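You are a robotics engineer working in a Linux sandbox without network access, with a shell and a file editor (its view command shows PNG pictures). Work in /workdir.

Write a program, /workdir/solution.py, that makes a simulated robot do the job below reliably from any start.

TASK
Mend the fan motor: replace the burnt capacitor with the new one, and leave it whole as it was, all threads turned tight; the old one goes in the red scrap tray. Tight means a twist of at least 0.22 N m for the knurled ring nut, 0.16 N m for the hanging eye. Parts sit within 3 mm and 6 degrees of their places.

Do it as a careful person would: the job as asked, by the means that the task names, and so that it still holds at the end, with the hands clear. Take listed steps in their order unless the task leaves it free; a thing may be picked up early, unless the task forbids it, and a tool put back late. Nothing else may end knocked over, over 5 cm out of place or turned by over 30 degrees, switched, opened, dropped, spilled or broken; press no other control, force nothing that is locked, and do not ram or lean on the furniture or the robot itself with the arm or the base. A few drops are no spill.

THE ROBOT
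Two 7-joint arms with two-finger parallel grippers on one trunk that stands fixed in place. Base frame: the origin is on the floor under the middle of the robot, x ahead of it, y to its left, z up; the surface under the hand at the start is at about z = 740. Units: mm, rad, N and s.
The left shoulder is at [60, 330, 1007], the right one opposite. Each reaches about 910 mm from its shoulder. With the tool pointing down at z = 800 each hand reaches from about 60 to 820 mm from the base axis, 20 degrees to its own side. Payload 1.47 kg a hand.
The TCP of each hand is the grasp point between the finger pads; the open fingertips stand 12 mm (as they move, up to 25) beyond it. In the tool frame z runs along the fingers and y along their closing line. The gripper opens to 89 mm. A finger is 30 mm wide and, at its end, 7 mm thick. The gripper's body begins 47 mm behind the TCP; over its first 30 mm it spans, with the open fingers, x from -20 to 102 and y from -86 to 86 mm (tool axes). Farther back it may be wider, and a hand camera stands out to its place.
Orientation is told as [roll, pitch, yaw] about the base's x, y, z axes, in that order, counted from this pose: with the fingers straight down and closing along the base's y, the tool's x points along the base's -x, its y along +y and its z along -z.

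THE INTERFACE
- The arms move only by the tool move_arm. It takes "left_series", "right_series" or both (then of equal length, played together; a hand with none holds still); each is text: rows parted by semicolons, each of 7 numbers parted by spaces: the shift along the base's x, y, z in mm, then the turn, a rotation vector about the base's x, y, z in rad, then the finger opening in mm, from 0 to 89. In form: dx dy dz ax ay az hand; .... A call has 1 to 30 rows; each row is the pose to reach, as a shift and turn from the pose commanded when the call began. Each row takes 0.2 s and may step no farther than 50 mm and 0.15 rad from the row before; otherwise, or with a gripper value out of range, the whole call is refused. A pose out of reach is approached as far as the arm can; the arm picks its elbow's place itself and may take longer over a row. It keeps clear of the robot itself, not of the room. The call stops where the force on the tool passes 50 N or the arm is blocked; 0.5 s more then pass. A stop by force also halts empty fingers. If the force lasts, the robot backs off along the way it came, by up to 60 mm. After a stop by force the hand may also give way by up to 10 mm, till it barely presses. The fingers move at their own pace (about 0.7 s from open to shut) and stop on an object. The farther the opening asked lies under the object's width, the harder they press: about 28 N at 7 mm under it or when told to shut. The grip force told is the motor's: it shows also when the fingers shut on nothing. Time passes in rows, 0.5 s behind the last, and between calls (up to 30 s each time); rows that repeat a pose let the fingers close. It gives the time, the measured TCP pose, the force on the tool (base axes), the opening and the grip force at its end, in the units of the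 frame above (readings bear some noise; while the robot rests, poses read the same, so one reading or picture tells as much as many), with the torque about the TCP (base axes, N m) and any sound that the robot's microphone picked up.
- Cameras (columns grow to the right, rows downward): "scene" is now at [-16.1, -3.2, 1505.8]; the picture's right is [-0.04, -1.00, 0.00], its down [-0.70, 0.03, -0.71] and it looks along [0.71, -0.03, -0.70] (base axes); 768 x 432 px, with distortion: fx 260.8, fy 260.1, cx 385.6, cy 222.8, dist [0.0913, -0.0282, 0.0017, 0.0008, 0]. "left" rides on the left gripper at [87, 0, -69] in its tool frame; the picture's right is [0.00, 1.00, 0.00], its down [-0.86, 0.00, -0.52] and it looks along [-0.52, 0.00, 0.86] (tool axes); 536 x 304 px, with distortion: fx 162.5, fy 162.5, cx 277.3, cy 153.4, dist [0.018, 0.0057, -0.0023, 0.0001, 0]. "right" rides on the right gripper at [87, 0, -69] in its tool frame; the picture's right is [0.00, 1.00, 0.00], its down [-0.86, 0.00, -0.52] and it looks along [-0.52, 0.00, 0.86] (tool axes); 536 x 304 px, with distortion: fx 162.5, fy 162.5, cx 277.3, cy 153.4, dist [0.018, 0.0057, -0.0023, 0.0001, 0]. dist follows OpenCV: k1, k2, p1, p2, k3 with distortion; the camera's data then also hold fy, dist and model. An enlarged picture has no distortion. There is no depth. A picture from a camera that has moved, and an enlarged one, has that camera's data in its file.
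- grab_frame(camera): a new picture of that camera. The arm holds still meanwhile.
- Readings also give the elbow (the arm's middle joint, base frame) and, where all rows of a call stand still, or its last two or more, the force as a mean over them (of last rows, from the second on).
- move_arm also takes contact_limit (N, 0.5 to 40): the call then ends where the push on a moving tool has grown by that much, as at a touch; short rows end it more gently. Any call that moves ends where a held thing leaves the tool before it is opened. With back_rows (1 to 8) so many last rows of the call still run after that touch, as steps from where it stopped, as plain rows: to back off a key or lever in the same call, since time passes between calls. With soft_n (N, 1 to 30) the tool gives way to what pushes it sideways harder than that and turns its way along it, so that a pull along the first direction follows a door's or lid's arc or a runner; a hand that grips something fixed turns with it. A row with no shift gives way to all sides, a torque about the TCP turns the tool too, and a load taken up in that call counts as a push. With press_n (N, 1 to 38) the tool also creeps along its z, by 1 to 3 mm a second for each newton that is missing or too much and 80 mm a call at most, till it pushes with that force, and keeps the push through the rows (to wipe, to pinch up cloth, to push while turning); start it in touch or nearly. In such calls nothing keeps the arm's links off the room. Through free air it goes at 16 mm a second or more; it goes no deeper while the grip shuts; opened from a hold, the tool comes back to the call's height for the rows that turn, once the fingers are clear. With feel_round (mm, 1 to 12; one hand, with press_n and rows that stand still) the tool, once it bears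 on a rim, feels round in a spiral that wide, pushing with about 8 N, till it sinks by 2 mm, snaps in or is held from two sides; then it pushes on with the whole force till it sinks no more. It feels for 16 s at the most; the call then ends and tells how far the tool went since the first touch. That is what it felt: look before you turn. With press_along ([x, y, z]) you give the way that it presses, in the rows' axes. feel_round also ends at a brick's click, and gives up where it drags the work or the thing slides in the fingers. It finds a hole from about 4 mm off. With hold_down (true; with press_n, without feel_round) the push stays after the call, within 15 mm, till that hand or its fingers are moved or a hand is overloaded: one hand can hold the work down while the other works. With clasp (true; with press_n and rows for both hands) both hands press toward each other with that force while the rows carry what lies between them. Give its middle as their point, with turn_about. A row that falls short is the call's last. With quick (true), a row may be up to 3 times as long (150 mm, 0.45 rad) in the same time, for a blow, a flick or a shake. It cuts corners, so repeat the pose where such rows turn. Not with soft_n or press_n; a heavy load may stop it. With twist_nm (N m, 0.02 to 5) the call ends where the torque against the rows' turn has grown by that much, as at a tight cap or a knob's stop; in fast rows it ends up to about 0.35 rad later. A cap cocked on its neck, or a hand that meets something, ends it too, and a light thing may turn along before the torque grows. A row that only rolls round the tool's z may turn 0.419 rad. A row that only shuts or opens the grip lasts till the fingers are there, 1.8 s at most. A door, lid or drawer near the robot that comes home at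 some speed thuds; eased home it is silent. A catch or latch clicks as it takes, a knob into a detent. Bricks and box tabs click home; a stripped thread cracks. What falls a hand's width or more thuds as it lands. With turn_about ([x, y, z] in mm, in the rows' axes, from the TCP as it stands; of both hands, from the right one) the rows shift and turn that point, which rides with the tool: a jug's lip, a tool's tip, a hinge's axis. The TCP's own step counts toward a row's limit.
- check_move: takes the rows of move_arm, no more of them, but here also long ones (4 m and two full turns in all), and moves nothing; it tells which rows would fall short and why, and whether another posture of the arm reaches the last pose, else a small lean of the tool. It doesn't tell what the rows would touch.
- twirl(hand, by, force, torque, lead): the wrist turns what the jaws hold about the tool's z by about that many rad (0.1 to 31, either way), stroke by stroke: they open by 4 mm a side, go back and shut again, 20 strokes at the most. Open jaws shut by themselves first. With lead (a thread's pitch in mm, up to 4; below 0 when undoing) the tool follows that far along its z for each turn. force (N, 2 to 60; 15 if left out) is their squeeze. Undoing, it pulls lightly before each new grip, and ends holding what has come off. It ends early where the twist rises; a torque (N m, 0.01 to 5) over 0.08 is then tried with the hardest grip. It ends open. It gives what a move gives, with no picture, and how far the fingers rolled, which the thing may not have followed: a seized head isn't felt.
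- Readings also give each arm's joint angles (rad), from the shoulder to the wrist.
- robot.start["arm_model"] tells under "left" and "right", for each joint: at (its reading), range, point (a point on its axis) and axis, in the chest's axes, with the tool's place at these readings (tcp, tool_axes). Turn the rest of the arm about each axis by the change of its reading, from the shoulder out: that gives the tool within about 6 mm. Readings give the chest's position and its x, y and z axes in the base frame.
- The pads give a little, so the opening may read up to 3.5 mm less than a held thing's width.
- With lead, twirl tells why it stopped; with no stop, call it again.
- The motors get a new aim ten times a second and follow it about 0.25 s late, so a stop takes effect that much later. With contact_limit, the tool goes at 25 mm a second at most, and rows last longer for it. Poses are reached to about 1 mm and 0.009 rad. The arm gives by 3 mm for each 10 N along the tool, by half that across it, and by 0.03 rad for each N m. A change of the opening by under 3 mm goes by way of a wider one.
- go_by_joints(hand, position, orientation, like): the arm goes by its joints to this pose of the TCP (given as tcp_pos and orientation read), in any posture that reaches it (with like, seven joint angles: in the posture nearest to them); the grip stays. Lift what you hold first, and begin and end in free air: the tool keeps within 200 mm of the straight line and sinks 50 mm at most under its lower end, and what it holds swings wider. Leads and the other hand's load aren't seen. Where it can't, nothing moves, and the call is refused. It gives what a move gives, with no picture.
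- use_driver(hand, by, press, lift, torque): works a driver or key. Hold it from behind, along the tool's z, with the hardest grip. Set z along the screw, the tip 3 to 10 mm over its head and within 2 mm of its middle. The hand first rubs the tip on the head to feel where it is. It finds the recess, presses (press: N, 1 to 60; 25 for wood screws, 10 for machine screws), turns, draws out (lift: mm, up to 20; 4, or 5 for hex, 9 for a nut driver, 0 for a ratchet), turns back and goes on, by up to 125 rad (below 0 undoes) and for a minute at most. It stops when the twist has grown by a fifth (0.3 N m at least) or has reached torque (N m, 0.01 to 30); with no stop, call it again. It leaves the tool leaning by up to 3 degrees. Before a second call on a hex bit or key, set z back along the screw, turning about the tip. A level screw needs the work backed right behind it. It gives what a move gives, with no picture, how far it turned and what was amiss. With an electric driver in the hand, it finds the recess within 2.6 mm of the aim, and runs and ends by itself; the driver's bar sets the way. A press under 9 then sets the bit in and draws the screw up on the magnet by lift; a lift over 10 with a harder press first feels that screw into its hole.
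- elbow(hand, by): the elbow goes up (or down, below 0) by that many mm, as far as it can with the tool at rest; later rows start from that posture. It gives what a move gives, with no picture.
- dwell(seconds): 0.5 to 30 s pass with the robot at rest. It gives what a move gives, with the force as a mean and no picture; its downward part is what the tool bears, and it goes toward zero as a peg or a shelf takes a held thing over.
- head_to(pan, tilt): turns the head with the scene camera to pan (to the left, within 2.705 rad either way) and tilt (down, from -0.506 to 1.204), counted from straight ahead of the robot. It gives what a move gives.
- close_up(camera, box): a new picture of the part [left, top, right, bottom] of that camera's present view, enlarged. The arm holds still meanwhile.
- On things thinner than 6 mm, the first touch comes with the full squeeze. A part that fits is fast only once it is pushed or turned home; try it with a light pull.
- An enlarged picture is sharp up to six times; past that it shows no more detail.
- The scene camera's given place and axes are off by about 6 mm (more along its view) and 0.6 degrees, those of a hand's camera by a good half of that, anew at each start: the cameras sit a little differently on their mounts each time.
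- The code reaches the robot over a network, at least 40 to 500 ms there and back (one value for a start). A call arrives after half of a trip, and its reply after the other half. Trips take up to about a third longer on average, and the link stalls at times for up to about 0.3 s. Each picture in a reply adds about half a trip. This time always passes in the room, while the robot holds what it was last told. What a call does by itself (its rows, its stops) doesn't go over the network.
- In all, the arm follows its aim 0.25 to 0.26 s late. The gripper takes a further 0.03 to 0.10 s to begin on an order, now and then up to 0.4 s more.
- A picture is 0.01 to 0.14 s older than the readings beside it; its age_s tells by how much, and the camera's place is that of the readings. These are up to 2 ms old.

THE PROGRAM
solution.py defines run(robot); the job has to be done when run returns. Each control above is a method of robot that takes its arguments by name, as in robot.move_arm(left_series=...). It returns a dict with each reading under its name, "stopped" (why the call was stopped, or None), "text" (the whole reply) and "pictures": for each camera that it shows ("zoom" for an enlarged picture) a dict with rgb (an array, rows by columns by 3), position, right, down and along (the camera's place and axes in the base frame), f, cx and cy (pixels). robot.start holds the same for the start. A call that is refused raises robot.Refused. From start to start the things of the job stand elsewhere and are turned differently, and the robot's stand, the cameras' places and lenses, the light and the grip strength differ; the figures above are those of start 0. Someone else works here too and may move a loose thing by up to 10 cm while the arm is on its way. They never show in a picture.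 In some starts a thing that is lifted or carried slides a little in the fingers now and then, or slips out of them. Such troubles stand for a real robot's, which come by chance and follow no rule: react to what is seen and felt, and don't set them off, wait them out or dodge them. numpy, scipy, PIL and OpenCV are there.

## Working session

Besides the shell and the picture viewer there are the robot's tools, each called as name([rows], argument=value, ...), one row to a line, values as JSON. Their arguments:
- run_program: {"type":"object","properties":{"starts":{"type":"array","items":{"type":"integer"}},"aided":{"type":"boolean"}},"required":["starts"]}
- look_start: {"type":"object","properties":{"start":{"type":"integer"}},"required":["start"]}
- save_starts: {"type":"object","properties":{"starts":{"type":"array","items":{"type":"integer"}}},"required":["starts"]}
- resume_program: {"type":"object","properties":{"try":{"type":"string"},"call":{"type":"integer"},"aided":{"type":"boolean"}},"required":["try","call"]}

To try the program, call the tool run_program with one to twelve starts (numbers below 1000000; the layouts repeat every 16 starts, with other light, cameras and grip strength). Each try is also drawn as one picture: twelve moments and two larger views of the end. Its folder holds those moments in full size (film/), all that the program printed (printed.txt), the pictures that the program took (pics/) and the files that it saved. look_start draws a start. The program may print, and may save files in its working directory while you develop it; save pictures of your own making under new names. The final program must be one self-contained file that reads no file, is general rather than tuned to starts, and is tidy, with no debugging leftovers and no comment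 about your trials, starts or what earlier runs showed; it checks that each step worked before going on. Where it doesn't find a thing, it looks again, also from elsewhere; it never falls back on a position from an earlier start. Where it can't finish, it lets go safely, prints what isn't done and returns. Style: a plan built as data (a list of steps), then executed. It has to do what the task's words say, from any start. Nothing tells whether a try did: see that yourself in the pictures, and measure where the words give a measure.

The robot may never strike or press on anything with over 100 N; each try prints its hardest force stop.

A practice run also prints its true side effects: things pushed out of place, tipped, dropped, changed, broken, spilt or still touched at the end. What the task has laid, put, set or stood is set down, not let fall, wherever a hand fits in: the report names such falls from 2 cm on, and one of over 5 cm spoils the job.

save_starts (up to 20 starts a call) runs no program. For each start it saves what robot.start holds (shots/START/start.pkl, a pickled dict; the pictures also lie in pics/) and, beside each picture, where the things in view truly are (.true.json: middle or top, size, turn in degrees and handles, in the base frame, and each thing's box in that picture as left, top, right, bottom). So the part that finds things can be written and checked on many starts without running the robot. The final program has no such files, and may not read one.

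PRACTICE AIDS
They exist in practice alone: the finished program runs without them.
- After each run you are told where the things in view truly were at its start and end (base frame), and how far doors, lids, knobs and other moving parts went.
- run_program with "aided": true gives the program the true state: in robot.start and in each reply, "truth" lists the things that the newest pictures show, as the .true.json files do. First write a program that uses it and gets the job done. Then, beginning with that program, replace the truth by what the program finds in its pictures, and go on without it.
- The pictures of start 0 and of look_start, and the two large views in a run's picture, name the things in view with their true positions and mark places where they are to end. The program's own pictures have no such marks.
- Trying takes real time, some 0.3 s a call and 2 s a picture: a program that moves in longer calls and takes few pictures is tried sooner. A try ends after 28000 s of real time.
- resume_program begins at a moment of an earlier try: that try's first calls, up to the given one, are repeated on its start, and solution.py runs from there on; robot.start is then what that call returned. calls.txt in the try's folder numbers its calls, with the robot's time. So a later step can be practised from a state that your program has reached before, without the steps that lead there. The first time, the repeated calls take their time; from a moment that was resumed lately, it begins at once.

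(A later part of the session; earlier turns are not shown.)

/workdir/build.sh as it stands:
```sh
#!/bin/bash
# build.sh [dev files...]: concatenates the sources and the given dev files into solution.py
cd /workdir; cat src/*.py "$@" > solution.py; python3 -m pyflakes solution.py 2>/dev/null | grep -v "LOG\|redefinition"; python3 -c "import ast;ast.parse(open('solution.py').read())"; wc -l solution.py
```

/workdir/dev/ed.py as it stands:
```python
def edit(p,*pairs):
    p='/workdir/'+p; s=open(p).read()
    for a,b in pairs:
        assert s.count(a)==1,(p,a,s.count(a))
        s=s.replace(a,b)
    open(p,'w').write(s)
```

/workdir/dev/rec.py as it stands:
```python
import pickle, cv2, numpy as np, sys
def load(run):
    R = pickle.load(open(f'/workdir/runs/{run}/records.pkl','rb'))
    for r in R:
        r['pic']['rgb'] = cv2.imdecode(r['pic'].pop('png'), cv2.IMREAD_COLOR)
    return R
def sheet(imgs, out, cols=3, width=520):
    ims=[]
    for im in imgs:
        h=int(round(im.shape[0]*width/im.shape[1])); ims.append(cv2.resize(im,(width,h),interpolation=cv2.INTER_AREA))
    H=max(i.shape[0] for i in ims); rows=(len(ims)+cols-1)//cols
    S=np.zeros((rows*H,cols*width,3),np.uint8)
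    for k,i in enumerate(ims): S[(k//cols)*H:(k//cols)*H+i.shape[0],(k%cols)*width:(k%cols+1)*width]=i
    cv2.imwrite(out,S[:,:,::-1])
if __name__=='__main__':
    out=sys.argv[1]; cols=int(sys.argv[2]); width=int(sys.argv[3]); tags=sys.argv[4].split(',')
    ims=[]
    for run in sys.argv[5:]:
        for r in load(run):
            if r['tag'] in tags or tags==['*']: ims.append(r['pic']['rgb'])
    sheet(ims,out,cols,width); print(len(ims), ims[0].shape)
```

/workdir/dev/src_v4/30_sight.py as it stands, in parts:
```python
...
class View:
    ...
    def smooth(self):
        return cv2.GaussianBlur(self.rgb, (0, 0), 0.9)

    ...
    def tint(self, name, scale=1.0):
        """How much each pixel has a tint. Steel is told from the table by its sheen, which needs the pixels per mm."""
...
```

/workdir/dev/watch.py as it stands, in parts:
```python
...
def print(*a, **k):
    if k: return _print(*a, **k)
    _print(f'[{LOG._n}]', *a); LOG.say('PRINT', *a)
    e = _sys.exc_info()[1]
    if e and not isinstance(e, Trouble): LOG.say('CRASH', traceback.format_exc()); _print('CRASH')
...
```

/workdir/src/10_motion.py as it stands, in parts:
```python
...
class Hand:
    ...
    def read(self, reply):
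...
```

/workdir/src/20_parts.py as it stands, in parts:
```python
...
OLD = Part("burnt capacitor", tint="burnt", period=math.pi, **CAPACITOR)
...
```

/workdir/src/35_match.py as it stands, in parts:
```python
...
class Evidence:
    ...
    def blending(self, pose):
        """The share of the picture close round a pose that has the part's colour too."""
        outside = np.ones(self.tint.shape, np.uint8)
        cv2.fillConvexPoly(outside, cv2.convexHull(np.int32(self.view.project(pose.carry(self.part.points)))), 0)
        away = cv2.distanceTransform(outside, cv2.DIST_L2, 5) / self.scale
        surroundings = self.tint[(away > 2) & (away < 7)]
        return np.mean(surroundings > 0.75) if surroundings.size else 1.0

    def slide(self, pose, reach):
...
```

```bash
cd /workdir; cat src/70_job.py src/80_plan.py; cat dev/log.py dev/watch.py dev/blend.py
```

```text
# ---------------------------------------------------------------- the work on the motor

LOOSEN, TIGHTEN = 1, -1


class Job(Handler):
    """The left hand does the work on the motor; the right one helps with what is out of its reach."""
    scrapped = False  # whether the burnt capacitor has been laid in the tray; it may also fall into it

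    def way_out(self, part):
        inward = unit((self.left.shoulder - self.bench.motor.pos) * [1, 1, 0])
        return [aside * inward + up * UP for aside, up in part.way_out]

    def grip_on_seat(self, part, direction=LOOSEN):
        """Grips a part on the motor, with room for the wrist to roll in a direction."""
        hand, pose = self.left, self.bench.poses[part]
        tools = [tool_pose(pose.pos + part.grip * UP, pose.yaw + yaw) for yaw in np.arange(0, 2 * math.pi - 0.01, part.period)]
        if part.seat[0]:
            tool = min(tools, key=lambda tool: abs(wrap(tool.yaw - self.bench.motor.yaw)))
        else:
            tool = min((tool for tool in tools if direction * hand.roll_for(tool) > -2.2), key=lambda tool: direction * hand.roll_for(tool))
        hand.grip = part.opening
        self.come_down(hand, tool, part)
        self.close_on(hand, part, part.width)

    def let_go_on_seat(self, part, height=0.0):
        foot = self.bench.seat(part).pos + height * UP
        self.let_go(self.left, upright(foot, (self.left.pose @ self.left.hold).yaw), part.opening)

    def regrip(self, part, height, direction):
        """Opens, rolls back as far as the wrist allows and grips the threaded part again."""
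        hand = self.left
        self.let_go_on_seat(part, height)
        back = -direction * part.period * math.floor((direction * hand.wrist_roll + ROLL_LIMIT + 0.1) / part.period)
        tool = tool_pose(self.bench.poses[part].pos + part.grip * UP, hand.pose.yaw + back)
        hand.roll(back)
        hand.settle(tool, tries=2)
        self.close_on(hand, part, part.width)

    # ------------------------------------------------------------ taking apart

    def unscrew(self, part, height):
        hand = self.left
        for _ in range(16):
            angle = ROLL_LIMIT - hand.wrist_roll
            rise = part.pitch * angle / (2 * math.pi)
            hand.roll(angle, rise, soft_n=2)
            height += rise
            if hand.comes_up():
                return
            self.regrip(part, height, LOOSEN)
        raise Trouble(f"the {part.name} does not come off its thread")

    def lift_out(self, part):
        hand = self.left
        seated = self.bench.seat(part).pos - hand.pose.axes @ hand.hold.pos
        for offset in self.way_out(part):
            if seated[2] + offset[2] > hand.pos[2] and not hand.go(Pose(seated + offset, hand.pose.axes), step=10):
                hand.stay(4)
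                raise Trouble(f"the {part.name} does not come off")

    def take_off(self, part):
        height = self.bench.poses[part].pos[2] - self.bench.seat(part).pos[2]
        self.grip_on_seat(part)
        if part.pitch:
            self.unscrew(part, height)
        else:
            self.left.shift(9 * UP, step=1.5)
        self.lift_out(part)

    def put_aside(self, part):
        """Takes a part off the motor and stands it on the table."""
        bench = self.bench
        self.search(part)
        if bench.on_seat(part):
            self.take_off(part)
        elif bench.poses[part].carry(part.points)[:, 2].min() > bench.level + 5:
            self.fetch(part, self.left)
        else:
            return
        self.park(self.left, self.left)

    def tray_place(self, hand, hold, axes):
        """A pose in the tray for the burnt capacitor, held in a way, or None; and how far the hand has to lean for it."""
        tray, terrain = self.bench.poses[TRAY], self.bench.terrain(8, [OLD])
        placing = Grasp(hand, hold.inverse(), OLD.width, OLD.width + 12)
        inward = unit((hand.shoulder - tray.pos) * [1, 1, 0])
        square = tray.yaw - Pose(tray.pos, axes @ hold.axes.T).yaw
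        for lean, nearer, quarter in itertools.product((0.0, 0.2, 0.4), (0, 12), (0, 2, 1, 3)):
            turned_axes = turn(lean * np.cross(UP, inward)) @ rot_z(square + quarter * math.pi / 2) @ axes
            pose = OLD.resting(turned_axes, tray.pos + TRAY_FLOOR * UP + nearer * inward)
            if placing.fits(pose.shifted(2 * UP), terrain) and abs(hand.roll_for(pose @ placing.tool)) < 2.6:
                return pose, lean
        return None, math.inf

    def scrap(self):
        """Lays the burnt capacitor in the tray and looks that it is there."""
        bench = self.bench
        self.search(TRAY)
        self.search(OLD)
        hand = min(self.hands, key=lambda hand: self.tray_place(hand, tool_pose(OLD.grip * UP, 0).inverse(), np.eye(3))[1])
        if not bench.in_tray(OLD) or not self.scrapped and self.choose_grasp(OLD, hand, self.hands)[0]:
            if bench.on_seat(OLD):
                self.take_off(OLD)
                if hand is not self.left:
                    self.park(self.left, hand)
            if not hand.load:
                self.fetch(OLD, hand)
            self.confirm(TRAY, hand)
            pose, _ = self.tray_place(hand, hand.hold, hand.pose.axes @ hand.hold.axes)
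            if not pose:
                raise Trouble("the scrap tray is out of reach")
            self.set_down(hand, pose)
            self.scrapped = True
        self.confirm(TRAY, self.working)
        self.confirm(OLD, self.working)
        if not bench.in_tray(OLD):
            bench.lose(TRAY)
            raise Trouble("the burnt capacitor is not in the tray")

    # ------------------------------------------------------------ putting together

    def bring_over(self, part):
        """Brings the held part over its seat; gives the tool's pose for the part seated."""
        hand, seat = self.left, self.bench.seat(part)
        spins = sorted(np.arange(0, 2 * math.pi - 0.01, part.period), key=lambda spin: abs(wrap(spin)))
        goals = [seat.spun(spin) @ hand.hold.inverse() for spin in spins]
        if part.pitch:
            goal = max((goal for goal in goals if hand.roll_for(goal) < 2.1), key=hand.roll_for)
        elif part.seat[0]:
            goal = min(goals, key=lambda goal: abs(wrap(goal.yaw - seat.yaw)))
        else:
            goal = next(goal for goal in goals if -3.0 < hand.roll_for(goal) < 2.5)
        first, *others = [goal.shifted(offset) for offset in self.way_out(part)[::-1]]
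        self.travel(hand, first)
        for tool in others:
            hand.go(tool, step=6, contact_limit=5)
        return goal

    def sink_in(self, part, goal):
        """Lowers the held part on to its seat, or to the start of its thread; tells whether it got there."""
        hand, end = self.left, goal.pos[2] + part.thread

        def is_down():
            return hand.snapped or hand.pos[2] < end + 3.5
        hand.settle(goal.shifted(self.way_out(part)[0]), within=0.8)
        if not hand.lower(hand.pos[2] - end - 12):
            hand.settle(goal.shifted((part.thread + 12) * UP), within=0.4)
            hand.lower(16)
        for _ in range(4):
            height = hand.pos[2]
            hand.stay(10, press_n=part.push, soft_n=3)
            if is_down():
                return True
            if hand.pos[2] > height - 3:
                break
        hand.stay(3, press_n=max(part.push, 8), feel_round=5)
        return is_down() or "held from two sides" in (hand.stopped or "")

    def offer(self, part):
        goal = self.bring_over(part)
        if self.left.stopped or not self.sink_in(part, goal):
            self.lift_out(part)
            raise Trouble(f"the {part.name} does not go into its place")

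    def push_home(self, part):
        """Lets go and presses on the part; tells whether it is home."""
        if self.left.load:
            self.let_go_on_seat(part)
        return abs(self.touch_top(part, 15, part.push)) < 2.5 and (self.left.snapped or part is CANOPY)

    def run_down(self, part):
        """Turns a part down its thread till the twist rises; tells whether it then stands on its seat."""
        hand = self.left
        for _ in range(3):
            if not hand.load:
                self.grip_on_seat(part, TIGHTEN)
            for _ in range(12):
                hand.roll(-ROLL_LIMIT - hand.wrist_roll, step=0.3, press_n=4, soft_n=2, twist_nm=0.1)
                if hand.stopped:
                    break
                self.regrip(part, 1.5, TIGHTEN)
            caught = bool(hand.stopped)
            self.let_go_on_seat(part, 1.0)
            if not caught:
                break
            if abs(self.touch_top(part, 22, 4.0)) < 2.5:
                return True
        return False

    def tighten(self, part):
        """Turns a part on in small steps till the twist has twice been well over what is asked, or once far over it."""
        hand, twists = self.left, [0.0, 0.0]
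        self.grip_on_seat(part, TIGHTEN)
        for _ in range(24):
            hand.roll(-0.05, rest=3)
            twists = sorted([*twists, hand.twist])[-2:]
            if twists[0] > part.tight + 0.08 or twists[1] > part.tight + 0.2:
                break
        self.let_go_on_seat(part)
        hand.shift(25 * UP, step=10)
        if np.mean(twists) < part.tight + 0.04:
            raise Trouble(f"the {part.name} is not tight")

    def mount(self, part):
        """Puts a part in its place on the motor and makes it fast."""
        self.search(part)
        if not self.bench.on_seat(part):
            self.fetch(part, self.left)
            self.offer(part)
        if not (self.run_down(part) if part.pitch else self.push_home(part)):
            self.bench.lose(part)
            self.put_aside(part)
            if part is NUT:  # it looks the same from both ends, but takes the thread from one only
                self.bench.poses[part] = self.bench.poses[part] @ part.half_turn(Y)
            raise Trouble(f"the {part.name} did not go home")
        if part.pitch:
            self.tighten(part)


# ---------------------------------------------------------------- the plan

PLAN = [
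    ("chart the table", Job.survey),
    ("measure the motor", Job.measure_motor),
    ("note how the hanging eye stands", Job.note_eye),
    ("find the new capacitor", Job.search, NEW),
    ("find the scrap tray", Job.search, TRAY),
    ("unscrew the hanging eye", Job.put_aside, EYE),
    ("unscrew the ring nut", Job.put_aside, NUT),
    ("lift off the canopy", Job.put_aside, CANOPY),
    ("find the socket", Job.see_socket),
    ("pull off the clip", Job.put_aside, CLIP),
    ("lay the burnt capacitor in the scrap tray", Job.scrap),
    ("plug in the new capacitor", Job.mount, NEW),
    ("push on the clip", Job.mount, CLIP),
    ("put on the canopy", Job.mount, CANOPY),
    ("screw on the ring nut and tighten it", Job.mount, NUT),
    ("screw on the hanging eye and tighten it", Job.mount, EYE),
    ("take the hands clear", Job.rest),
]
ATTEMPTS = 7


def carry_out(job, action, *arguments):
    """Tries a step, each time from the state that the last trouble left; tells whether it is done."""
    for _ in range(ATTEMPTS):
        try:
            job.free_hands()
            action(job, *arguments)
            return True
        except Exception as trouble:  # whatever it is, the hands have to get the chance to let go safely
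            print(f"Trouble: {trouble}.")
            if isinstance(trouble, Dropped):
                job.bench.lose(trouble.part, trouble.pose)
    return False


def run(robot):
    job = Job(robot)
    for index, (_, action, *arguments) in enumerate(PLAN):
        if not carry_out(job, action, *arguments):
            carry_out(job, Job.rest)
            print("Not done: " + "; ".join(name for name, *_ in PLAN[index:-1]) + ".")
            return
    print("The fan motor is mended.")

import pickle, traceback
class Logged:
    """Dev harness: logs every call to a file."""
    def __init__(self, robot):
        self._r = robot; self.start = robot.start; self.Refused = robot.Refused
        self._f = open('log.txt', 'w'); self._n = 0; self.truth = {}; self.records = []; self.last = robot.start
        self._note(robot.start)
    def _note(self, r):
        for t in r.get('truth', []) or []: self.truth[t['name']] = t
    def say(self, *a):
        print('   #', *a, file=self._f, flush=True)
    def __getattr__(self, name):
        fn = getattr(self._r, name)
        def call(**kw):
            self._n += 1
            try: r = fn(**kw)
            except Exception as e:
                print(self._n, name, 'REFUSED', e, file=self._f, flush=True); raise
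            s = 'right' if ('right_series' in kw or kw.get('hand') == 'right') else 'left'
            k2 = {k: v for k, v in kw.items() if not k.endswith('_series')}
            rows = kw.get(s + '_series', '').split(';')
            last = ' '.join(f'{float(v):.3g}' for v in rows[-1].split())
            if s + '_tcp_pos' in r:
                self.last = r
                print(f"{self._n} t={r['time']} {s[0]} {name if name != 'move_arm' else ''}[{len(rows)}: {last}]{k2 or ''} p={r[s+'_tcp_pos']} o={r[s+'_orientation']} F={r[s+'_wrist_force']} T={r[s+'_ft_torque']} op={r[s+'_opening']} j={np.round(r[s+'_joint angles'],2).tolist()} j7={r[s+'_joint angles'][6]:.2f}",
                      ('STOP ' + r['stopped'][:90].replace('(left hand): ', '').replace('stopped in ', '').replace('the force on the tool ', '')[:48]) if r['stopped'] else '',
                      [l[:160] for l in r['text'].split('\n') if not l.startswith(('left', 'right', 'chest', 'head', 'time', 'stop'))] or '', file=self._f, flush=True)
            else:
                print(self._n, name, last, k2, r['text'][:200] if name == 'check_move' else '', file=self._f, flush=True)
            if r.get('pictures'):
                self._note(r)
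                for key, p in r['pictures'].items():
                    self.records.append(dict(n=self._n, tag=getattr(self, 'tag', ''), camera=kw.get('camera'), pic={k: v for k, v in p.items()}, truth=r.get('truth'), extra=getattr(self, 'extra', None),
                        state={k: v for k, v in self.last.items() if k.startswith(('left', 'right', 'time'))}))
            return r
        return call
    tag = ''; extra = None
    def close(self):
        self._f.close()
        for rec in self.records:
            rec['pic']['png'] = cv2.imencode('.png', rec['pic'].pop('rgb'))[1]
        pickle.dump(self.records, open('records.pkl', 'wb'))

_run = run
def run(robot):
    global LOG
    LOG = Logged(robot)
    try:
        _run(LOG)
    except Exception:
        LOG.say(traceback.format_exc()); print(traceback.format_exc()[-300:])
    finally:
        LOG.close()

TRUE = {EYE: 'hanging eye', NUT: 'knurled ring nut', CANOPY: 'canopy', CLIP: 'retaining clip', OLD: 'burnt capacitor', NEW: 'new capacitor', TRAY: 'fan scrap tray'}
import time as _time, sys as _sys
def _f(a, n=1): return np.round(np.asarray(a, float), n).tolist()
def _wrap(cls, name, after=None, before=None):
    fn = getattr(cls, name)
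    def call(self, *a, **k):
        if before: before(self, *a, **k)
        r = fn(self, *a, **k)
        if after: after(self, r, *a, **k)
        return r
    call.__name__ = name; setattr(cls, name, call)
def _looked(self, view, points=None):
    LOG.records[-1]['extra'] = dict(view=(view.pose.pos, view.pose.axes), grey=self.grey.copy())
_wrap(Camera, 'look', _looked)
def _truth(part, pose):
    t = next((t for t in (LOG.records[-1]['truth'] or []) if t['name'] == TRUE[part]), None)
    if not t: return ''
    if part is TRAY: return f"ERR {_f(pose.pos + [0, 0, 4] - t['top'])} yaw {math.degrees(wrap(2 * (pose.yaw - math.radians(t['yaw'] + 90))) / 2):.0f}"
    dy = math.degrees(wrap((pose.yaw - math.radians(t['yaw'] + (180 if part is EYE else 90))) * 2 * math.pi / part.period) * part.period / 2 / math.pi)
    return f"ERR {_f(pose.carry(part.middle) - t['centre'])} yaw {dy:.0f} true tilt {t.get('tilt')} at {t['centre']}"
def _fitted(self, m, places, known):
    LOG.records[-1]['extra'].update(part=self.part.name, places=places, n=len(self.views), pose=(m.pose.pos, m.pose.axes))
    LOG.say('FIT', self.part.name, len(self.views), 'views', _f(m.pose.pos), 'tilt %.0f' % math.degrees(math.acos(np.clip(m.pose.axes[2, 2], -1, 1))), 'levels', _f([p[2] for p in places], 0),
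            'score %.2f o %.2f f %.2f' % (m.score, m.outline, m.fill), 'GOOD' if self.convinces(m) else 'BAD', _truth(self.part, m.pose), 'cpu %.1f' % (_time.process_time() - self._t))
_wrap(Matcher, 'fit_resting', _fitted, lambda self, places, known: setattr(self, '_t', _time.process_time()))
_wrap(Mover, 'touch_top', lambda s, r, part, *a: LOG.say('TOP', part.name, '%.1f' % r, 'snapped', s.left.snapped))
_wrap(Finder, 'see_eye', lambda s, r: LOG.say('EYE', _truth(EYE, s.bench.poses[EYE])))
_wrap(Finder, 'see_socket', lambda s, r: LOG.say('SOCKET', _truth(CLIP, s.bench.poses[CLIP])))
_wrap(Finder, 'measure_motor', lambda s, r: LOG.say('MOTOR', _f(s.bench.motor.pos, 2), _f(s.bench.motor.yaw, 3), _truth(CANOPY, s.bench.poses[CANOPY])))
_wrap(Bench, 'sightings', lambda s, r, view, part: (LOG.records[-1]['extra'].update(sight=part.name), LOG.say('SIGHT', part.name, _f(r, 0), _truth(part, upright([0, 0, 0]))[-30:])))
_wrap(Handler, 'pick', None, lambda s, part, g: LOG.say('PICK', part.name, g.hand.side, 'tool', _f(g.tool.pos), 'lean %.2f' % math.acos(-np.clip((s.bench.poses[part] @ g.tool).axes[2, 2], -1, 1)), 'width', g.width, 'tipping %.2f' % g.tipping))
_wrap(Handler, 'set_down', None, lambda s, hand, pose: LOG.say('SET', hand.load.name, _f(pose.pos), 'yaw %.2f' % pose.yaw))
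_wrap(Job, 'offer', lambda s, r, part: LOG.say('OFFERED', part.name, _f((s.left.pose @ s.left.hold).pos - s.bench.seat(part).pos)))
_carry = carry_out
_print = print
def print(*a, **k):
    if k: return _print(*a, **k)
    _print(f'[{LOG._n}]', *a); LOG.say('PRINT', *a)
    e = _sys.exc_info()[1]
    if e and not isinstance(e, Trouble): LOG.say('CRASH', traceback.format_exc()); _print('CRASH')
def carry_out(job, action, *arguments):
    LOG.tag = action.__name__ + ''.join(' ' + a.name for a in arguments); LOG.say('=====', LOG.tag)
    return _carry(job, getattr(Job, action.__name__), *arguments)
_wrap(Handler, 'drag', None, lambda s, part: LOG.say('DRAG', part.name))
exec(open('/workdir/dev/ds.py').read())
from multiprocessing import Pool
import os
def one(run):
    try: R=load(run)
    except Exception: return []
    out=[]
    for i,r in enumerate(R):
        e=r.get('extra') or {}
        if 'part' in e and 'pose' in e and e['part']!='scrap tray':
            part=PARTS[e['part']]; views=[view_of(q) for q in R[i-e['n']+1:i+1]][::-1]
            near=np.array(e['places'][0])+part.middle; pose=Pose(*e['pose']); mid=pose.carry(part.middle)
            ev=[Evidence(v,part,near) for v in views]
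            s,o,f=np.mean([x.judge(pose) for x in ev],axis=0)
            if not(o>0.3 and f>0.3 and o+f>1.0): continue
            t=entry(r,part); err=99 if not t else np.abs(mid-t['centre']).max()
            if t and part is EYE and t.get('tilt'): err=max(0,np.linalg.norm(mid-t['centre'])-27)
            bl=[]
            for x in ev:
                outside=np.ones(x.tint.shape,np.uint8)
                cv2.fillConvexPoly(outside,cv2.convexHull(np.int32(x.view.project(pose.carry(part.points)))),0)
                away=cv2.distanceTransform(outside,cv2.DIST_L2,5)/x.scale; ringm=(away>2)&(away<7)
                light=np.log(x.view.smooth.max(2)+4); ins=light[outside==0]
                if not ringm.any() or not ins.size: bl.append([1]*5); continue
                tt=x.tint[ringm]>0.75
                bl.append([tt.mean()]+[(tt&(light[ringm]<np.percentile(ins,p)+d)).mean() for p,d in ((50,0.2),(50,0.3),(30,0.3),(30,0.4))])
            out.append((run,r['n'],part.name,e['n'],err,level_distance(mid,near),s,o,f,*np.mean(bl,0)))
    return out
runs=[os.path.basename(p) for p in sorted(glob.glob('/workdir/runs/0[34]*_start*')) if os.path.exists(p+'/records.pkl') and os.path.basename(p)[:3] in ('030','031','032','033','034','040','044')]
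with Pool(2) as p: res=sum(p.map(one,runs),[])
pickle.dump(res,open('/tmp/blend.pkl','wb')); print(len(runs),len(res))
```

```bash
cd /workdir; cat dev/ds.py | head -40; python3 - <<'E'
import pickle,collections
res=pickle.load(open('/tmp/blend.pkl','rb'))
print(len(res))
C=collections.Counter()
for r in res:
    run,n,part,nv,err,d,s,o,f,b0,*bs=r
    ok=lambda b:o>max(.38,b+.2) and f>.3 and o+f>1.05
    C[part,err<6,ok(b0),ok(bs[3])]+=1
for k in sorted(C): print(k,C[k])
E
grep -n "FIT canopy" runs/040_start15/log.txt | head -20
```

```text
import sys,json,glob,time; sys.path.insert(0,'/workdir/dev')
from rec import *
import pickle
for f in sorted(glob.glob('/workdir/src/*.py')):
    if not (globals().get('PARTIAL') and f>'/workdir/src/4'): exec(open(f).read())
PARTS={p.name:p for p in (EYE,NUT,CANOPY,CLIP,OLD,NEW,TRAY)}
PARTS['knurled ring nut']=NUT
TRUE = {EYE: 'hanging eye', NUT: 'knurled ring nut', CANOPY: 'canopy', CLIP: 'retaining clip', OLD: 'burnt capacitor', NEW: 'new capacitor', TRAY: 'fan scrap tray'}
class FakeRobot:
    def __init__(s,k): s.start=pickle.load(open(f'/workdir/shots/{k%16}/start.pkl','rb'))
OFF=np.array([[0,-0.8555,-0.5178],[1,0,0],[0,-0.5178,0.8555]]).T@[86.6,0,-69.3]
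def start_of(run):
    return int(run.split('start')[1])
def mount_off(run,side):
    import os
    j=json.load(open(f'/workdir/runs/{run}/pics/000_{side}.json')); return j
def axes_of(p): return pose_of(p).axes
def view_of(r,grey=None):
    p=r['pic']; a=axes_of(p)
    if r['camera']=='scene': return View(p,pose_of(p),grey)
    if 'view' in (r.get('extra') or {}): return View(p,Pose(*r['extra']['view']),r['extra']['grey'])
    e=r['extra']['error']; tcp=np.array(r['state'][r['camera']+'_tcp_pos'])
    return View(p,Pose(tcp+a@(r['extra'].get('off',OFF)+e[:3]),a@turn(e[3:])),grey)
def tool_of(r):
    s=r['state']; c=r['camera']; return Pose(np.array(s[c+'_tcp_pos']),Rotation.from_euler('xyz',s[c+'_orientation']).as_matrix()@TOOL_DOWN)
def entry(r,part):
    for t in r['truth'] or []:
        if t['name']==TRUE[part]: return t
def true_pose(r,part):
    t=entry(r,part)
    if t is None: return None
    pos = np.array(t['top']) - [0, 0, 4] if part is TRAY else np.array([*t['centre'][:2], t['foot_top_z'][0]])
    return upright(pos, math.radians(t['yaw'] + (180 if part is EYE else 90)))
def overlay(v,part,pose,im=None,col=(0,255,0)):
    im=np.uint8(v.rgb).copy() if im is None else im
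    m=np.zeros(im.shape[:2],np.uint8)
    for piece in part.pieces: cv2.fillConvexPoly(m,cv2.convexHull(np.int32(np.round(v.project(pose.carry(piece))*16))),255,cv2.LINE_8,4)
    cs,_=cv2.findContours(m,cv2.RETR_LIST,cv2.CHAIN_APPROX_NONE); cv2.drawContours(im,cs,-1,col,1); return im
1000
('burnt capacitor', False, np.False_, np.False_) 67
('burnt capacitor', False, np.False_, np.True_) 3
('burnt capacitor', np.False_, np.True_, np.True_) 18
('burnt capacitor', np.True_, np.False_, np.False_) 5
('burnt capacitor', np.True_, np.False_, np.True_) 28
('burnt capacitor', np.True_, np.True_, np.True_) 150
('canopy', np.False_, np.False_, np.False_) 98
('canopy', np.False_, np.False_, np.True_) 1
('canopy', np.False_, np.True_, np.True_) 2
('canopy', np.True_, np.True_, np.True_) 103
('clip', np.False_, np.True_, np.True_) 1
('clip', np.True_, np.True_, np.True_) 127
('hanging eye', True, np.False_, np.True_) 1
('hanging eye', np.True_, np.True_, np.True_) 124
('new capacitor', np.True_, np.True_, np.True_) 162
('ring nut', False, np.True_, np.True_) 2
('ring nut', np.True_, np.True_, np.True_) 108
232:   # FIT canopy 2 views [607.8, 139.5, 802.3] tilt 0 levels [740.0, 753.0, 802.0] score 0.57 o 0.28 f 0.81 BAD ERR [194.8, -81.5, 59.3] yaw 3 true tilt 135 at [413.0, 221.0, 781.0] cpu 3.4
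240:   # FIT canopy 2 views [402.5, 222.5, 740.3] tilt 0 levels [740.0] score 0.68 o 0.26 f 0.87 BAD ERR [-10.5, 1.5, -2.7] yaw -5 true tilt 135 at [413.0, 221.0, 781.0] cpu 0.6
245:   # FIT canopy 2 views [620.7, 139.9, 802.3] tilt 0 levels [740.0, 753.0, 802.0] score 0.48 o 0.27 f 0.83 BAD ERR [207.7, -81.1, 59.3] yaw -7 true tilt 135 at [413.0, 221.0, 781.0] cpu 1.7
254:   # FIT canopy 2 views [396.6, 219.9, 740.3] tilt 0 levels [740.0] score 0.32 o 0.17 f 0.79 BAD ERR [-16.4, -1.1, -2.7] yaw -4 true tilt 135 at [413.0, 221.0, 781.0] cpu 0.7
259:   # FIT canopy 2 views [633.4, 127.7, 802.3] tilt 0 levels [740.0, 753.0, 802.0] score 0.41 o 0.22 f 0.77 BAD ERR [220.4, -93.3, 59.3] yaw -7 true tilt 135 at [413.0, 221.0, 781.0] cpu 2.1
269:   # FIT canopy 2 views [400.5, 231.0, 740.3] tilt 0 levels [740.0] score 0.36 o 0.17 f 0.80 BAD ERR [-12.5, 10.0, -2.7] yaw 6 true tilt 135 at [413.0, 221.0, 781.0] cpu 0.6
274:   # FIT canopy 2 views [639.8, 128.2, 802.3] tilt 0 levels [740.0, 753.0, 802.0] score 0.45 o 0.24 f 0.79 BAD ERR [226.8, -92.8, 59.3] yaw -7 true tilt 135 at [413.0, 221.0, 781.0] cpu 1.6
282:   # FIT canopy 2 views [644.8, 115.9, 802.3] tilt 0 levels [740.0, 753.0, 802.0] score 0.42 o 0.24 f 0.79 BAD ERR [231.8, -105.1, 59.3] yaw -1 true tilt 135 at [413.0, 221.0, 781.0] cpu 1.9
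290:   # FIT canopy 2 views [666.3, 122.4, 802.3] tilt 0 levels [740.0, 753.0, 802.0] score 0.44 o 0.21 f 0.84 BAD ERR [253.3, -98.6, 59.3] yaw 3 true tilt 135 at [413.0, 221.0, 781.0] cpu 1.5
298:   # FIT canopy 2 views [676.8, 160.7, 802.3] tilt 0 levels [740.0, 753.0, 802.0] score 0.53 o 0.25 f 0.87 BAD ERR [263.8, -60.3, 59.3] yaw 7 true tilt 135 at [413.0, 221.0, 781.0] cpu 2.3
309:   # FIT canopy 2 views [402.1, 208.1, 740.3] tilt 0 levels [740.0] score 0.44 o 0.21 f 0.80 BAD ERR [-10.9, -12.9, -2.7] yaw -3 true tilt 135 at [413.0, 221.0, 781.0] cpu 0.6
314:   # FIT canopy 2 views [647.9, 174.7, 802.3] tilt 0 levels [740.0, 753.0, 802.0] score 0.44 o 0.24 f 0.79 BAD ERR [234.9, -46.3, 59.3] yaw 2 true tilt 135 at [413.0, 221.0, 781.0] cpu 2.6
326:   # FIT canopy 2 views [607.6, 139.6, 802.3] tilt 0 levels [740.0, 753.0, 802.0] score 0.59 o 0.30 f 0.81 BAD ERR [194.6, -81.4, 59.3] yaw -5 true tilt 135 at [413.0, 221.0, 781.0] cpu 2.6
334:   # FIT canopy 2 views [404.6, 226.9, 740.3] tilt 0 levels [740.0] score 0.75 o 0.29 f 0.89 BAD ERR [-8.4, 5.9, -2.7] yaw 3 true tilt 135 at [413.0, 221.0, 781.0] cpu 0.4
339:   # FIT canopy 2 views [622.4, 139.8, 802.3] tilt 0 levels [740.0, 753.0, 802.0] score 0.52 o 0.29 f 0.83 BAD ERR [209.4, -81.2, 59.3] yaw 4 true tilt 135 at [413.0, 221.0, 781.0] cpu 2.0
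348:   # FIT canopy 2 views [398.5, 238.9, 740.3] tilt 0 levels [740.0] score 0.36 o 0.21 f 0.79 BAD ERR [-14.5, 17.9, -2.7] yaw 5 true tilt 135 at [413.0, 221.0, 781.0] cpu 0.6
353:   # FIT canopy 2 views [629.8, 123.4, 802.3] tilt 0 levels [740.0, 753.0, 802.0] score 0.50 o 0.27 f 0.78 BAD ERR [216.8, -97.6, 59.3] yaw 7 true tilt 135 at [413.0, 221.0, 781.0] cpu 2.3
363:   # FIT canopy 2 views [398.4, 236.5, 740.3] tilt 0 levels [740.0] score 0.40 o 0.20 f 0.81 BAD ERR [-14.6, 15.5, -2.7] yaw 6 true tilt 135 at [413.0, 221.0, 781.0] cpu 0.7
368:   # FIT canopy 2 views [635.1, 119.8, 802.3] tilt 0 levels [740.0, 753.0, 802.0] score 0.48 o 0.28 f 0.78 BAD ERR [222.1, -101.2, 59.3] yaw 1 true tilt 135 at [413.0, 221.0, 781.0] cpu 2.6
376:   # FIT canopy 2 views [665.4, 113.5, 802.3] tilt 0 levels [740.0, 753.0, 802.0] score 0.60 o 0.28 f 0.84 BAD ERR [252.4, -107.5, 59.3] yaw -0 true tilt 135 at [413.0, 221.0, 781.0] cpu 2.1
```

```bash
cd /workdir; cp -r src dev/src_v5; python3 - <<'E'
exec(open('/workdir/dev/ed.py').read())
edit('src/35_match.py',
("""        surroundings = self.tint[(away > 2) & (away < 7)]
        return np.mean(surroundings > 0.75) if surroundings.size else 1.0
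""","""        alike, surroundings = self.tint > 0.75, (away > 2) & (away < 7)
        if self.part is OLD and not outside.all():  # wood has its hue, but is lighter
            light = self.view.smooth.max(2)
            alike &= light < 1.5 * np.percentile(light[outside == 0], 30) + 2
        return alike[surroundings].mean() if surroundings.any() else 1.0
"""))
E
./build.sh; for s in 1 10 13 14 18 22 3 31 33 7 8 9; do echo -n "$s: "; tail -1 runs/044_start$s/printed.txt | cut -c1-120; done; ls runs/044_start1 runs/044_start1/film
```

```text
1690 solution.py
1: [327] Not done: unscrew the ring nut; lift off the canopy; find the socket; pull off the clip; lay the burnt capacitor i
10: [634] The fan motor is mended.
13: [570] The fan motor is mended.
14: [1739] The fan motor is mended.
18: [536] Not done: lift off the canopy; find the socket; pull off the clip; lay the burnt capacitor in the scrap tray; plug
22: [752] The fan motor is mended.
3: [668] The fan motor is mended.
31: [547] Not done: lift off the canopy; find the socket; pull off the clip; lay the burnt capacitor in the scrap tray; plug
33: [328] Not done: unscrew the ring nut; lift off the canopy; find the socket; pull off the clip; lay the burnt capacitor i
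7: [647] The fan motor is mended.
8: [649] The fan motor is mended.
9: [594] The fan motor is mended.
runs/044_start1:
calls.txt
film
film.png
log.txt
pics
printed.txt
records.pkl
solution.py

runs/044_start1/film:
00_0s.png
01_26s.png
02_60s.png
03_92s.png
04_118s.png
05_148s.png
06_199s.png
07_248s.png
08_311s.png
09_383s.png
10_506s.png
11_607s.png
```

View /workdir/start0/pics/000_scene.png

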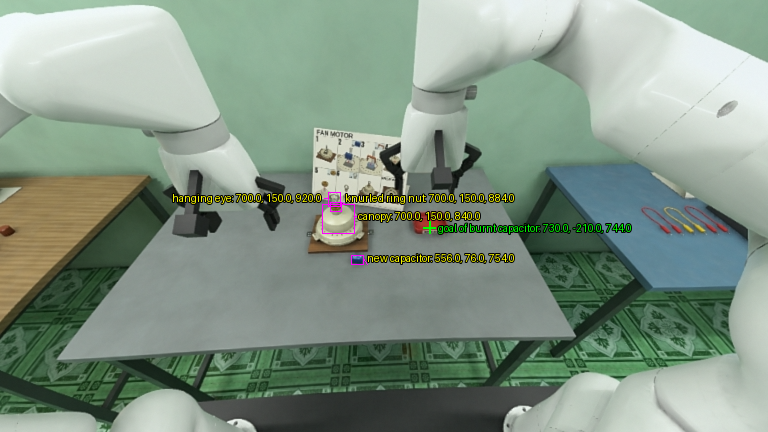

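run_program(starts=[76,77,78,79,80,81,82,83,84,85,86,87], aided=false)

```text
start 76: the program ran to its end; ended at 1233 s after 600 calls; force stops 0; side effects: none; picture: runs/045_start76/film.png
truly, at the start (base frame, mm): canopy middle [700.0, 150.0, 840.0], turned -90.0 degrees; new capacitor middle [720.0, -40.0, 754.0], turned 134.0 degrees; knurled ring nut middle [700.0, 150.0, 884.0], turned -90.0 degrees; hanging eye middle [700.0, 150.0, 920.0], turned -90.0 degrees; fan scrap tray top [730.0, -210.0, 744.0], turned -90.0 degrees
truly, at the end (base frame, mm): canopy middle [700.0, 150.0, 840.0], turned -90.0 degrees; new capacitor middle [669.0, 150.0, 820.0], turned -91.0 degrees; knurled ring nut middle [700.0, 150.0, 884.0], turned -114.0 degrees; hanging eye middle [700.0, 150.0, 920.0], turned 92.0 degrees; burnt capacitor middle [745.0, -206.0, 758.0], turned -90.0 degrees; fan scrap tray top [730.0, -210.0, 744.0], turned -90.0 degrees
Trouble: the clip did not go home.
Trouble: the ring nut slipped out of the fingers.
The fan motor is mended.

start 77: the program ran to its end; ended at 967 s after 515 calls; force stops 0; side effects: none; picture: runs/045_start77/film.png
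truly, at the start (base frame, mm): canopy middle [650.0, 100.0, 840.0], turned -90.0 degrees; new capacitor middle [486.0, -32.0, 754.0], turned -58.0 degrees; knurled ring nut middle [650.0, 100.0, 884.0], turned -90.0 degrees; hanging eye middle [650.0, 100.0, 920.0], turned -90.0 degrees; fan scrap tray top [680.0, -260.0, 744.0], turned -90.0 degrees
truly, at the end (base frame, mm): canopy middle [651.0, 100.0, 840.0], turned -90.0 degrees; new capacitor middle [619.0, 100.0, 820.0], turned -90.0 degrees; knurled ring nut middle [650.0, 100.0, 884.0], turned -166.0 degrees; hanging eye middle [650.0, 100.0, 920.0], turned 95.0 degrees; burnt capacitor middle [679.0, -259.0, 758.0], turned -89.0 degrees; fan scrap tray top [680.0, -260.0, 744.0], turned -90.0 degrees
The fan motor is mended.

start 78: the program ran to its end; ended at 1945 s after 908 calls; force stops 0; side effects: none; picture: runs/045_start78/film.png
truly, at the start (base frame, mm): canopy middle [650.0, 200.0, 840.0], turned -90.0 degrees; new capacitor middle [749.0, 51.0, 754.0], turned -28.0 degrees; knurled ring nut middle [650.0, 200.0, 884.0], turned -90.0 degrees; hanging eye middle [650.0, 200.0, 920.0], turned -90.0 degrees; fan scrap tray top [680.0, -160.0, 744.0], turned -90.0 degrees
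truly, at the end (base frame, mm): canopy middle [650.0, 201.0, 840.0], turned -56.0 degrees; new capacitor middle [619.0, 200.0, 820.0], turned -90.0 degrees; knurled ring nut middle [650.0, 200.0, 884.0], turned -100.0 degrees; hanging eye middle [650.0, 200.0, 920.0], turned 91.0 degrees; burnt capacitor middle [690.0, -158.0, 758.0], turned -90.0 degrees; fan scrap tray top [680.0, -160.0, 744.0], turned -90.0 degrees
Trouble: the ring nut slipped out of the fingers.
Trouble: the canopy slipped out of the fingers.
Trouble: the ring nut slipped out of the fingers.
Trouble: the ring nut did not go home.
Trouble: the ring nut slipped out of the fingers.
Trouble: the ring nut did not go home.
The fan motor is mended.

start 79: the program ran to its end; ended at 894 s after 500 calls; force stops 0; side effects: none; picture: runs/045_start79/film.png
truly, at the start (base frame, mm): canopy middle [650.0, 150.0, 840.0], turned -90.0 degrees; new capacitor middle [711.0, -26.0, 754.0], turned -177.0 degrees; knurled ring nut middle [650.0, 150.0, 884.0], turned -90.0 degrees; hanging eye middle [650.0, 150.0, 920.0], turned -90.0 degrees; fan scrap tray top [611.0, -168.0, 744.0], turned -179.0 degrees
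truly, at the end (base frame, mm): canopy middle [651.0, 150.0, 840.0], turned -90.0 degrees; new capacitor middle [619.0, 150.0, 820.0], turned -90.0 degrees; knurled ring nut middle [650.0, 150.0, 884.0], turned 165.0 degrees; hanging eye middle [650.0, 150.0, 920.0], turned 93.0 degrees; burnt capacitor middle [607.0, -163.0, 758.0], turned -180.0 degrees; fan scrap tray top [611.0, -168.0, 744.0], turned -179.0 degrees
Trouble: the fingers missed the burnt capacitor.
The fan motor is mended.

start 80: the program ran to its end; ended at 1010 s after 499 calls; force stops 0; side effects: none; picture: runs/045_start80/film.png
truly, at the start (base frame, mm): canopy middle [700.0, 150.0, 840.0], turned -90.0 degrees; new capacitor middle [556.0, 76.0, 754.0], turned -96.0 degrees; knurled ring nut middle [700.0, 150.0, 884.0], turned -90.0 degrees; hanging eye middle [700.0, 150.0, 920.0], turned -90.0 degrees; fan scrap tray top [730.0, -210.0, 744.0], turned -90.0 degrees
truly, at the end (base frame, mm): canopy middle [701.0, 150.0, 840.0], turned -61.0 degrees; new capacitor middle [669.0, 150.0, 820.0], turned -90.0 degrees; knurled ring nut middle [700.0, 150.0, 884.0], turned -167.0 degrees; hanging eye middle [700.0, 150.0, 920.0], turned 93.0 degrees; burnt capacitor middle [737.0, -208.0, 758.0], turned -90.0 degrees; fan scrap tray top [730.0, -210.0, 744.0], turned -90.0 degrees
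Trouble: the fingers missed the canopy.
The fan motor is mended.

start 81: the program ran to its end; ended at 886 s after 512 calls; force stops 0; side effects: none; picture: runs/045_start81/film.png
truly, at the start (base frame, mm): canopy middle [600.0, 150.0, 840.0], turned -90.0 degrees; new capacitor middle [496.0, -126.0, 754.0], turned -133.0 degrees; knurled ring nut middle [600.0, 150.0, 884.0], turned -90.0 degrees; hanging eye middle [600.0, 150.0, 920.0], turned -90.0 degrees; fan scrap tray top [642.0, -92.0, 744.0], turned 92.0 degrees
truly, at the end (base frame, mm): canopy middle [601.0, 150.0, 840.0], turned -90.0 degrees; new capacitor middle [569.0, 150.0, 820.0], turned -89.0 degrees; knurled ring nut middle [600.0, 150.0, 884.0], turned -164.0 degrees; hanging eye middle [600.0, 150.0, 920.0], turned 95.0 degrees; burnt capacitor middle [640.0, -86.0, 758.0], turned -88.0 degrees; fan scrap tray top [642.0, -92.0, 744.0], turned 92.0 degrees
The fan motor is mended.

start 82: the program ran to its end; ended at 876 s after 502 calls; force stops 0; side effects: none; picture: runs/045_start82/film.png
truly, at the start (base frame, mm): canopy middle [600.0, 50.0, 840.0], turned -90.0 degrees; new capacitor middle [685.0, -113.0, 754.0], turned -58.0 degrees; knurled ring nut middle [600.0, 50.0, 884.0], turned -90.0 degrees; hanging eye middle [600.0, 50.0, 920.0], turned -90.0 degrees; fan scrap tray top [501.0, -200.0, 744.0], turned 177.0 degrees; red scrap tray middle [501.0, -200.0, 755.0], turned 177.0 degrees
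truly, at the end (base frame, mm): canopy middle [601.0, 50.0, 840.0], turned -90.0 degrees; new capacitor middle [569.0, 50.0, 820.0], turned -91.0 degrees; knurled ring nut middle [600.0, 50.0, 884.0], turned -167.0 degrees; hanging eye middle [600.0, 50.0, 920.0], turned 89.0 degrees; burnt capacitor middle [503.0, -196.0, 758.0], turned -3.0 degrees; fan scrap tray top [501.0, -200.0, 744.0], turned 177.0 degrees
The fan motor is mended.

start 83: the program ran to its end; ended at 1004 s after 514 calls; force stops 0; side effects: none; picture: runs/045_start83/film.png
truly, at the start (base frame, mm): canopy middle [700.0, 100.0, 840.0], turned -90.0 degrees; new capacitor middle [590.0, -130.0, 754.0], turned -142.0 degrees; knurled ring nut middle [700.0, 100.0, 884.0], turned -90.0 degrees; hanging eye middle [700.0, 100.0, 920.0], turned -90.0 degrees; fan scrap tray top [730.0, -260.0, 744.0], turned -90.0 degrees
truly, at the end (base frame, mm): canopy middle [700.0, 99.0, 840.0], turned -90.0 degrees; new capacitor middle [669.0, 100.0, 820.0], turned -90.0 degrees; knurled ring nut middle [700.0, 100.0, 884.0], turned 164.0 degrees; hanging eye middle [700.0, 100.0, 920.0], turned 91.0 degrees; burnt capacitor middle [740.0, -263.0, 758.0], turned -90.0 degrees; fan scrap tray top [730.0, -260.0, 744.0], turned -90.0 degrees
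The fan motor is mended.

start 84: the program ran to its end; ended at 892 s after 500 calls; force stops 0; side effects: none; picture: runs/045_start84/film.png
truly, at the start (base frame, mm): canopy middle [600.0, 250.0, 840.0], turned -90.0 degrees; new capacitor middle [600.0, 50.0, 754.0], turned 164.0 degrees; knurled ring nut middle [600.0, 250.0, 884.0], turned -90.0 degrees; hanging eye middle [600.0, 250.0, 920.0], turned -90.0 degrees; fan scrap tray top [560.0, -54.0, 744.0], turned -180.0 degrees
truly, at the end (base frame, mm): canopy middle [601.0, 250.0, 840.0], turned -94.0 degrees; new capacitor middle [569.0, 250.0, 820.0], turned -90.0 degrees; knurled ring nut middle [600.0, 250.0, 884.0], turned 163.0 degrees; hanging eye middle [600.0, 250.0, 920.0], turned 95.0 degrees; burnt capacitor middle [562.0, -50.0, 758.0], turned 0.0 degrees; fan scrap tray top [560.0, -54.0, 744.0], turned -180.0 degrees
The fan motor is mended.

start 85: the program ran to its end; ended at 950 s after 542 calls; force stops 0; side effects: none; picture: runs/045_start85/film.png
truly, at the start (base frame, mm): canopy middle [600.0, 200.0, 840.0], turned -90.0 degrees; new capacitor middle [480.0, 43.0, 754.0], turned 42.0 degrees; knurled ring nut middle [600.0, 200.0, 884.0], turned -90.0 degrees; hanging eye middle [600.0, 200.0, 920.0], turned -90.0 degrees; fan scrap tray top [630.0, -160.0, 744.0], turned -90.0 degrees
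truly, at the end (base frame, mm): canopy middle [601.0, 200.0, 840.0], turned -90.0 degrees; new capacitor middle [569.0, 200.0, 820.0], turned -90.0 degrees; knurled ring nut middle [600.0, 200.0, 884.0], turned -152.0 degrees; hanging eye middle [600.0, 200.0, 920.0], turned -85.0 degrees; burnt capacitor middle [630.0, -164.0, 758.0], turned -90.0 degrees; fan scrap tray top [631.0, -160.0, 744.0], turned -90.0 degrees
Trouble: the hanging eye slipped out of the fingers.
The fan motor is mended.

start 86: the program ran to its end; ended at 950 s after 478 calls; force stops 0; side effects: none; picture: runs/045_start86/film.png
truly, at the start (base frame, mm): canopy middle [650.0, 250.0, 840.0], turned -90.0 degrees; new capacitor middle [451.0, 196.0, 754.0], turned -114.0 degrees; knurled ring nut middle [650.0, 250.0, 884.0], turned -90.0 degrees; hanging eye middle [650.0, 250.0, 920.0], turned -90.0 degrees; fan scrap tray top [654.0, 11.0, 744.0], turned -126.0 degrees
truly, at the end (base frame, mm): canopy middle [651.0, 249.0, 840.0], turned -90.0 degrees; new capacitor middle [619.0, 250.0, 820.0], turned -91.0 degrees; knurled ring nut middle [650.0, 250.0, 884.0], turned -166.0 degrees; hanging eye middle [650.0, 250.0, 920.0], turned 88.0 degrees; burnt capacitor middle [652.0, 13.0, 758.0], turned 53.0 degrees; fan scrap tray top [654.0, 11.0, 744.0], turned -126.0 degrees
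The fan motor is mended.

start 87: the program ran to its end; ended at 1082 s after 601 calls; force stops 0; side effects: none; picture: runs/045_start87/film.png
truly, at the start (base frame, mm): canopy middle [600.0, 200.0, 840.0], turned -90.0 degrees; new capacitor middle [390.0, 156.0, 754.0], turned -159.0 degrees; knurled ring nut middle [600.0, 200.0, 884.0], turned -90.0 degrees; hanging eye middle [600.0, 200.0, 920.0], turned -90.0 degrees; fan scrap tray top [630.0, -160.0, 744.0], turned -90.0 degrees
truly, at the end (base frame, mm): canopy middle [601.0, 199.0, 840.0], turned -90.0 degrees; new capacitor middle [569.0, 200.0, 820.0], turned -90.0 degrees; knurled ring nut middle [600.0, 200.0, 884.0], turned -150.0 degrees; hanging eye middle [600.0, 200.0, 920.0], turned 94.0 degrees; burnt capacitor middle [632.0, -161.0, 758.0], turned -90.0 degrees; fan scrap tray top [630.0, -160.0, 744.0], turned -90.0 degrees
Trouble: the fingers missed the burnt capacitor.
Trouble: the clip did not go home.
The fan motor is mended.
```

```bash
cd /workdir; ls runs/045_start76 runs/045_start76/pics | head -30; head -5 runs/045_start76/calls.txt | cut -c1-250; cat runs/045_start76/printed.txt
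```

```text
runs/045_start76:
calls.txt
film
film.png
pics
printed.txt
solution.py

runs/045_start76/pics:
000_left.json
000_left.png
000_right.json
000_right.png
000_scene.json
000_scene.png
005_zoom.json
005_zoom.png
006_zoom.json
006_zoom.png
010_zoom.json
010_zoom.png
012_zoom.json
012_zoom.png
015_zoom.json
015_zoom.png
018_zoom.json
018_zoom.png
020_zoom.json
020_zoom.png
023_zoom.json
1 3.1 s go_by_joints
2 5.9 s go_by_joints
3 7.4 s head_to
4 7.8 s close_up
5 8.4 s close_up
Trouble: the clip did not go home.
Trouble: the ring nut slipped out of the fingers.
The fan motor is mended.
```

View /workdir/runs/045_start76/film.png

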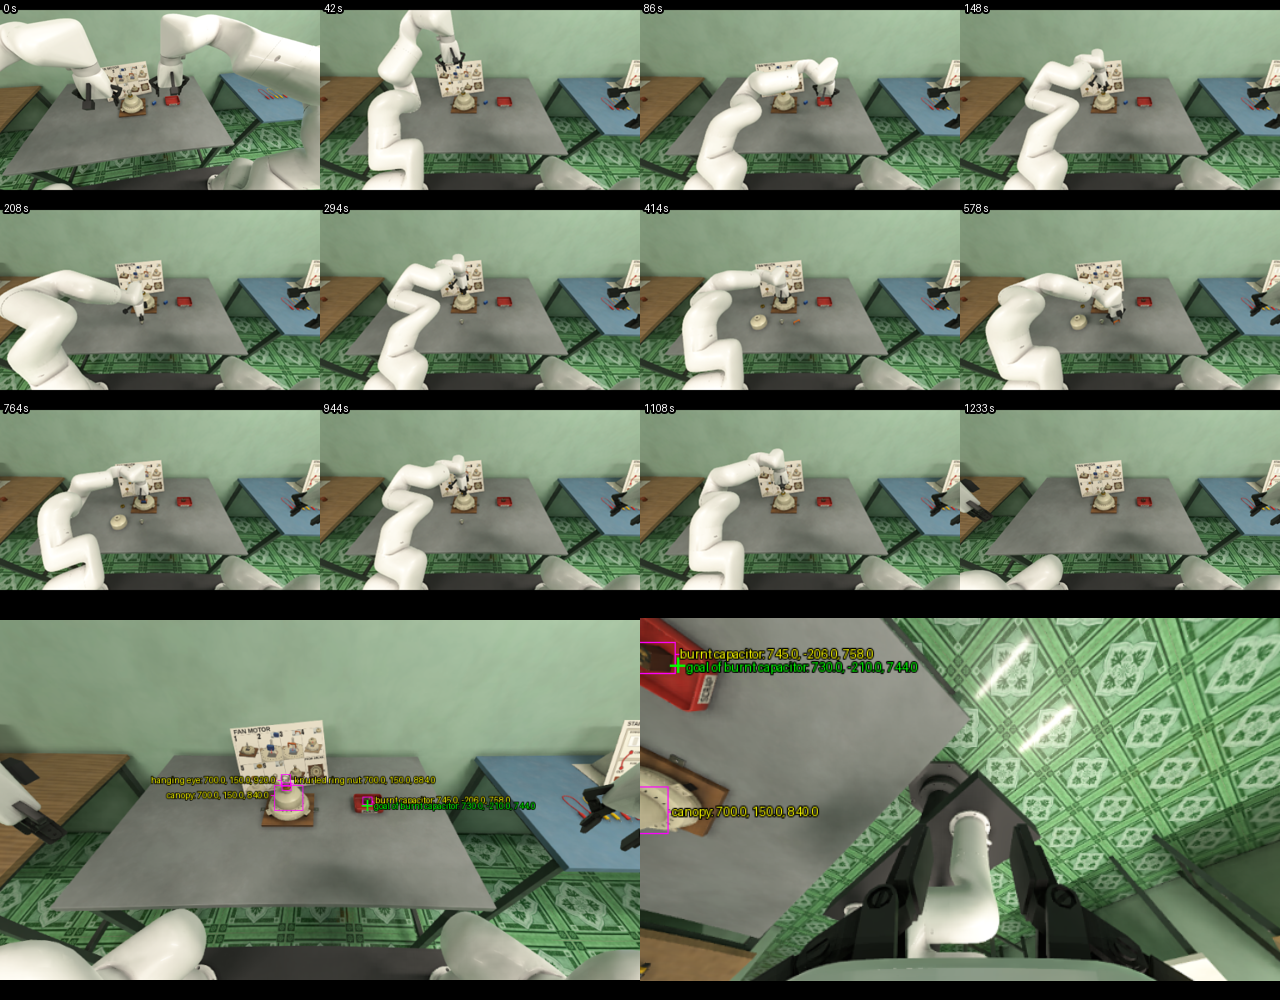

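```bash
cd /workdir; cp solution.py dev/clean_v6.py; cp -r src dev/src_v6; ./build.sh dev/watch.py dev/log.py; grep -l "clip did not go home" runs/*/printed.txt; grep -c "" /dev/null; grep -h "TOP clip" runs/04[0-4]*/log.txt runs/03*/log.txt | awk '{print $4, $6}' | sort -n | uniq -c | sort -k2 -n | awk '{printf "%s:%s(%s) ", $2,$3,$1}'
```

```text
1789 solution.py
runs/045_start76/printed.txt
runs/045_start87/printed.txt
0
-1.8:True(1) -1.7:True(1) -1.6:True(1) -1.5:True(1) -1.4:True(2) -1.2:True(3) -1.1:True(1) -1.0:True(5) -0.9:True(10) -0.8:True(8) -0.7:True(4) -0.6:True(3) 
```

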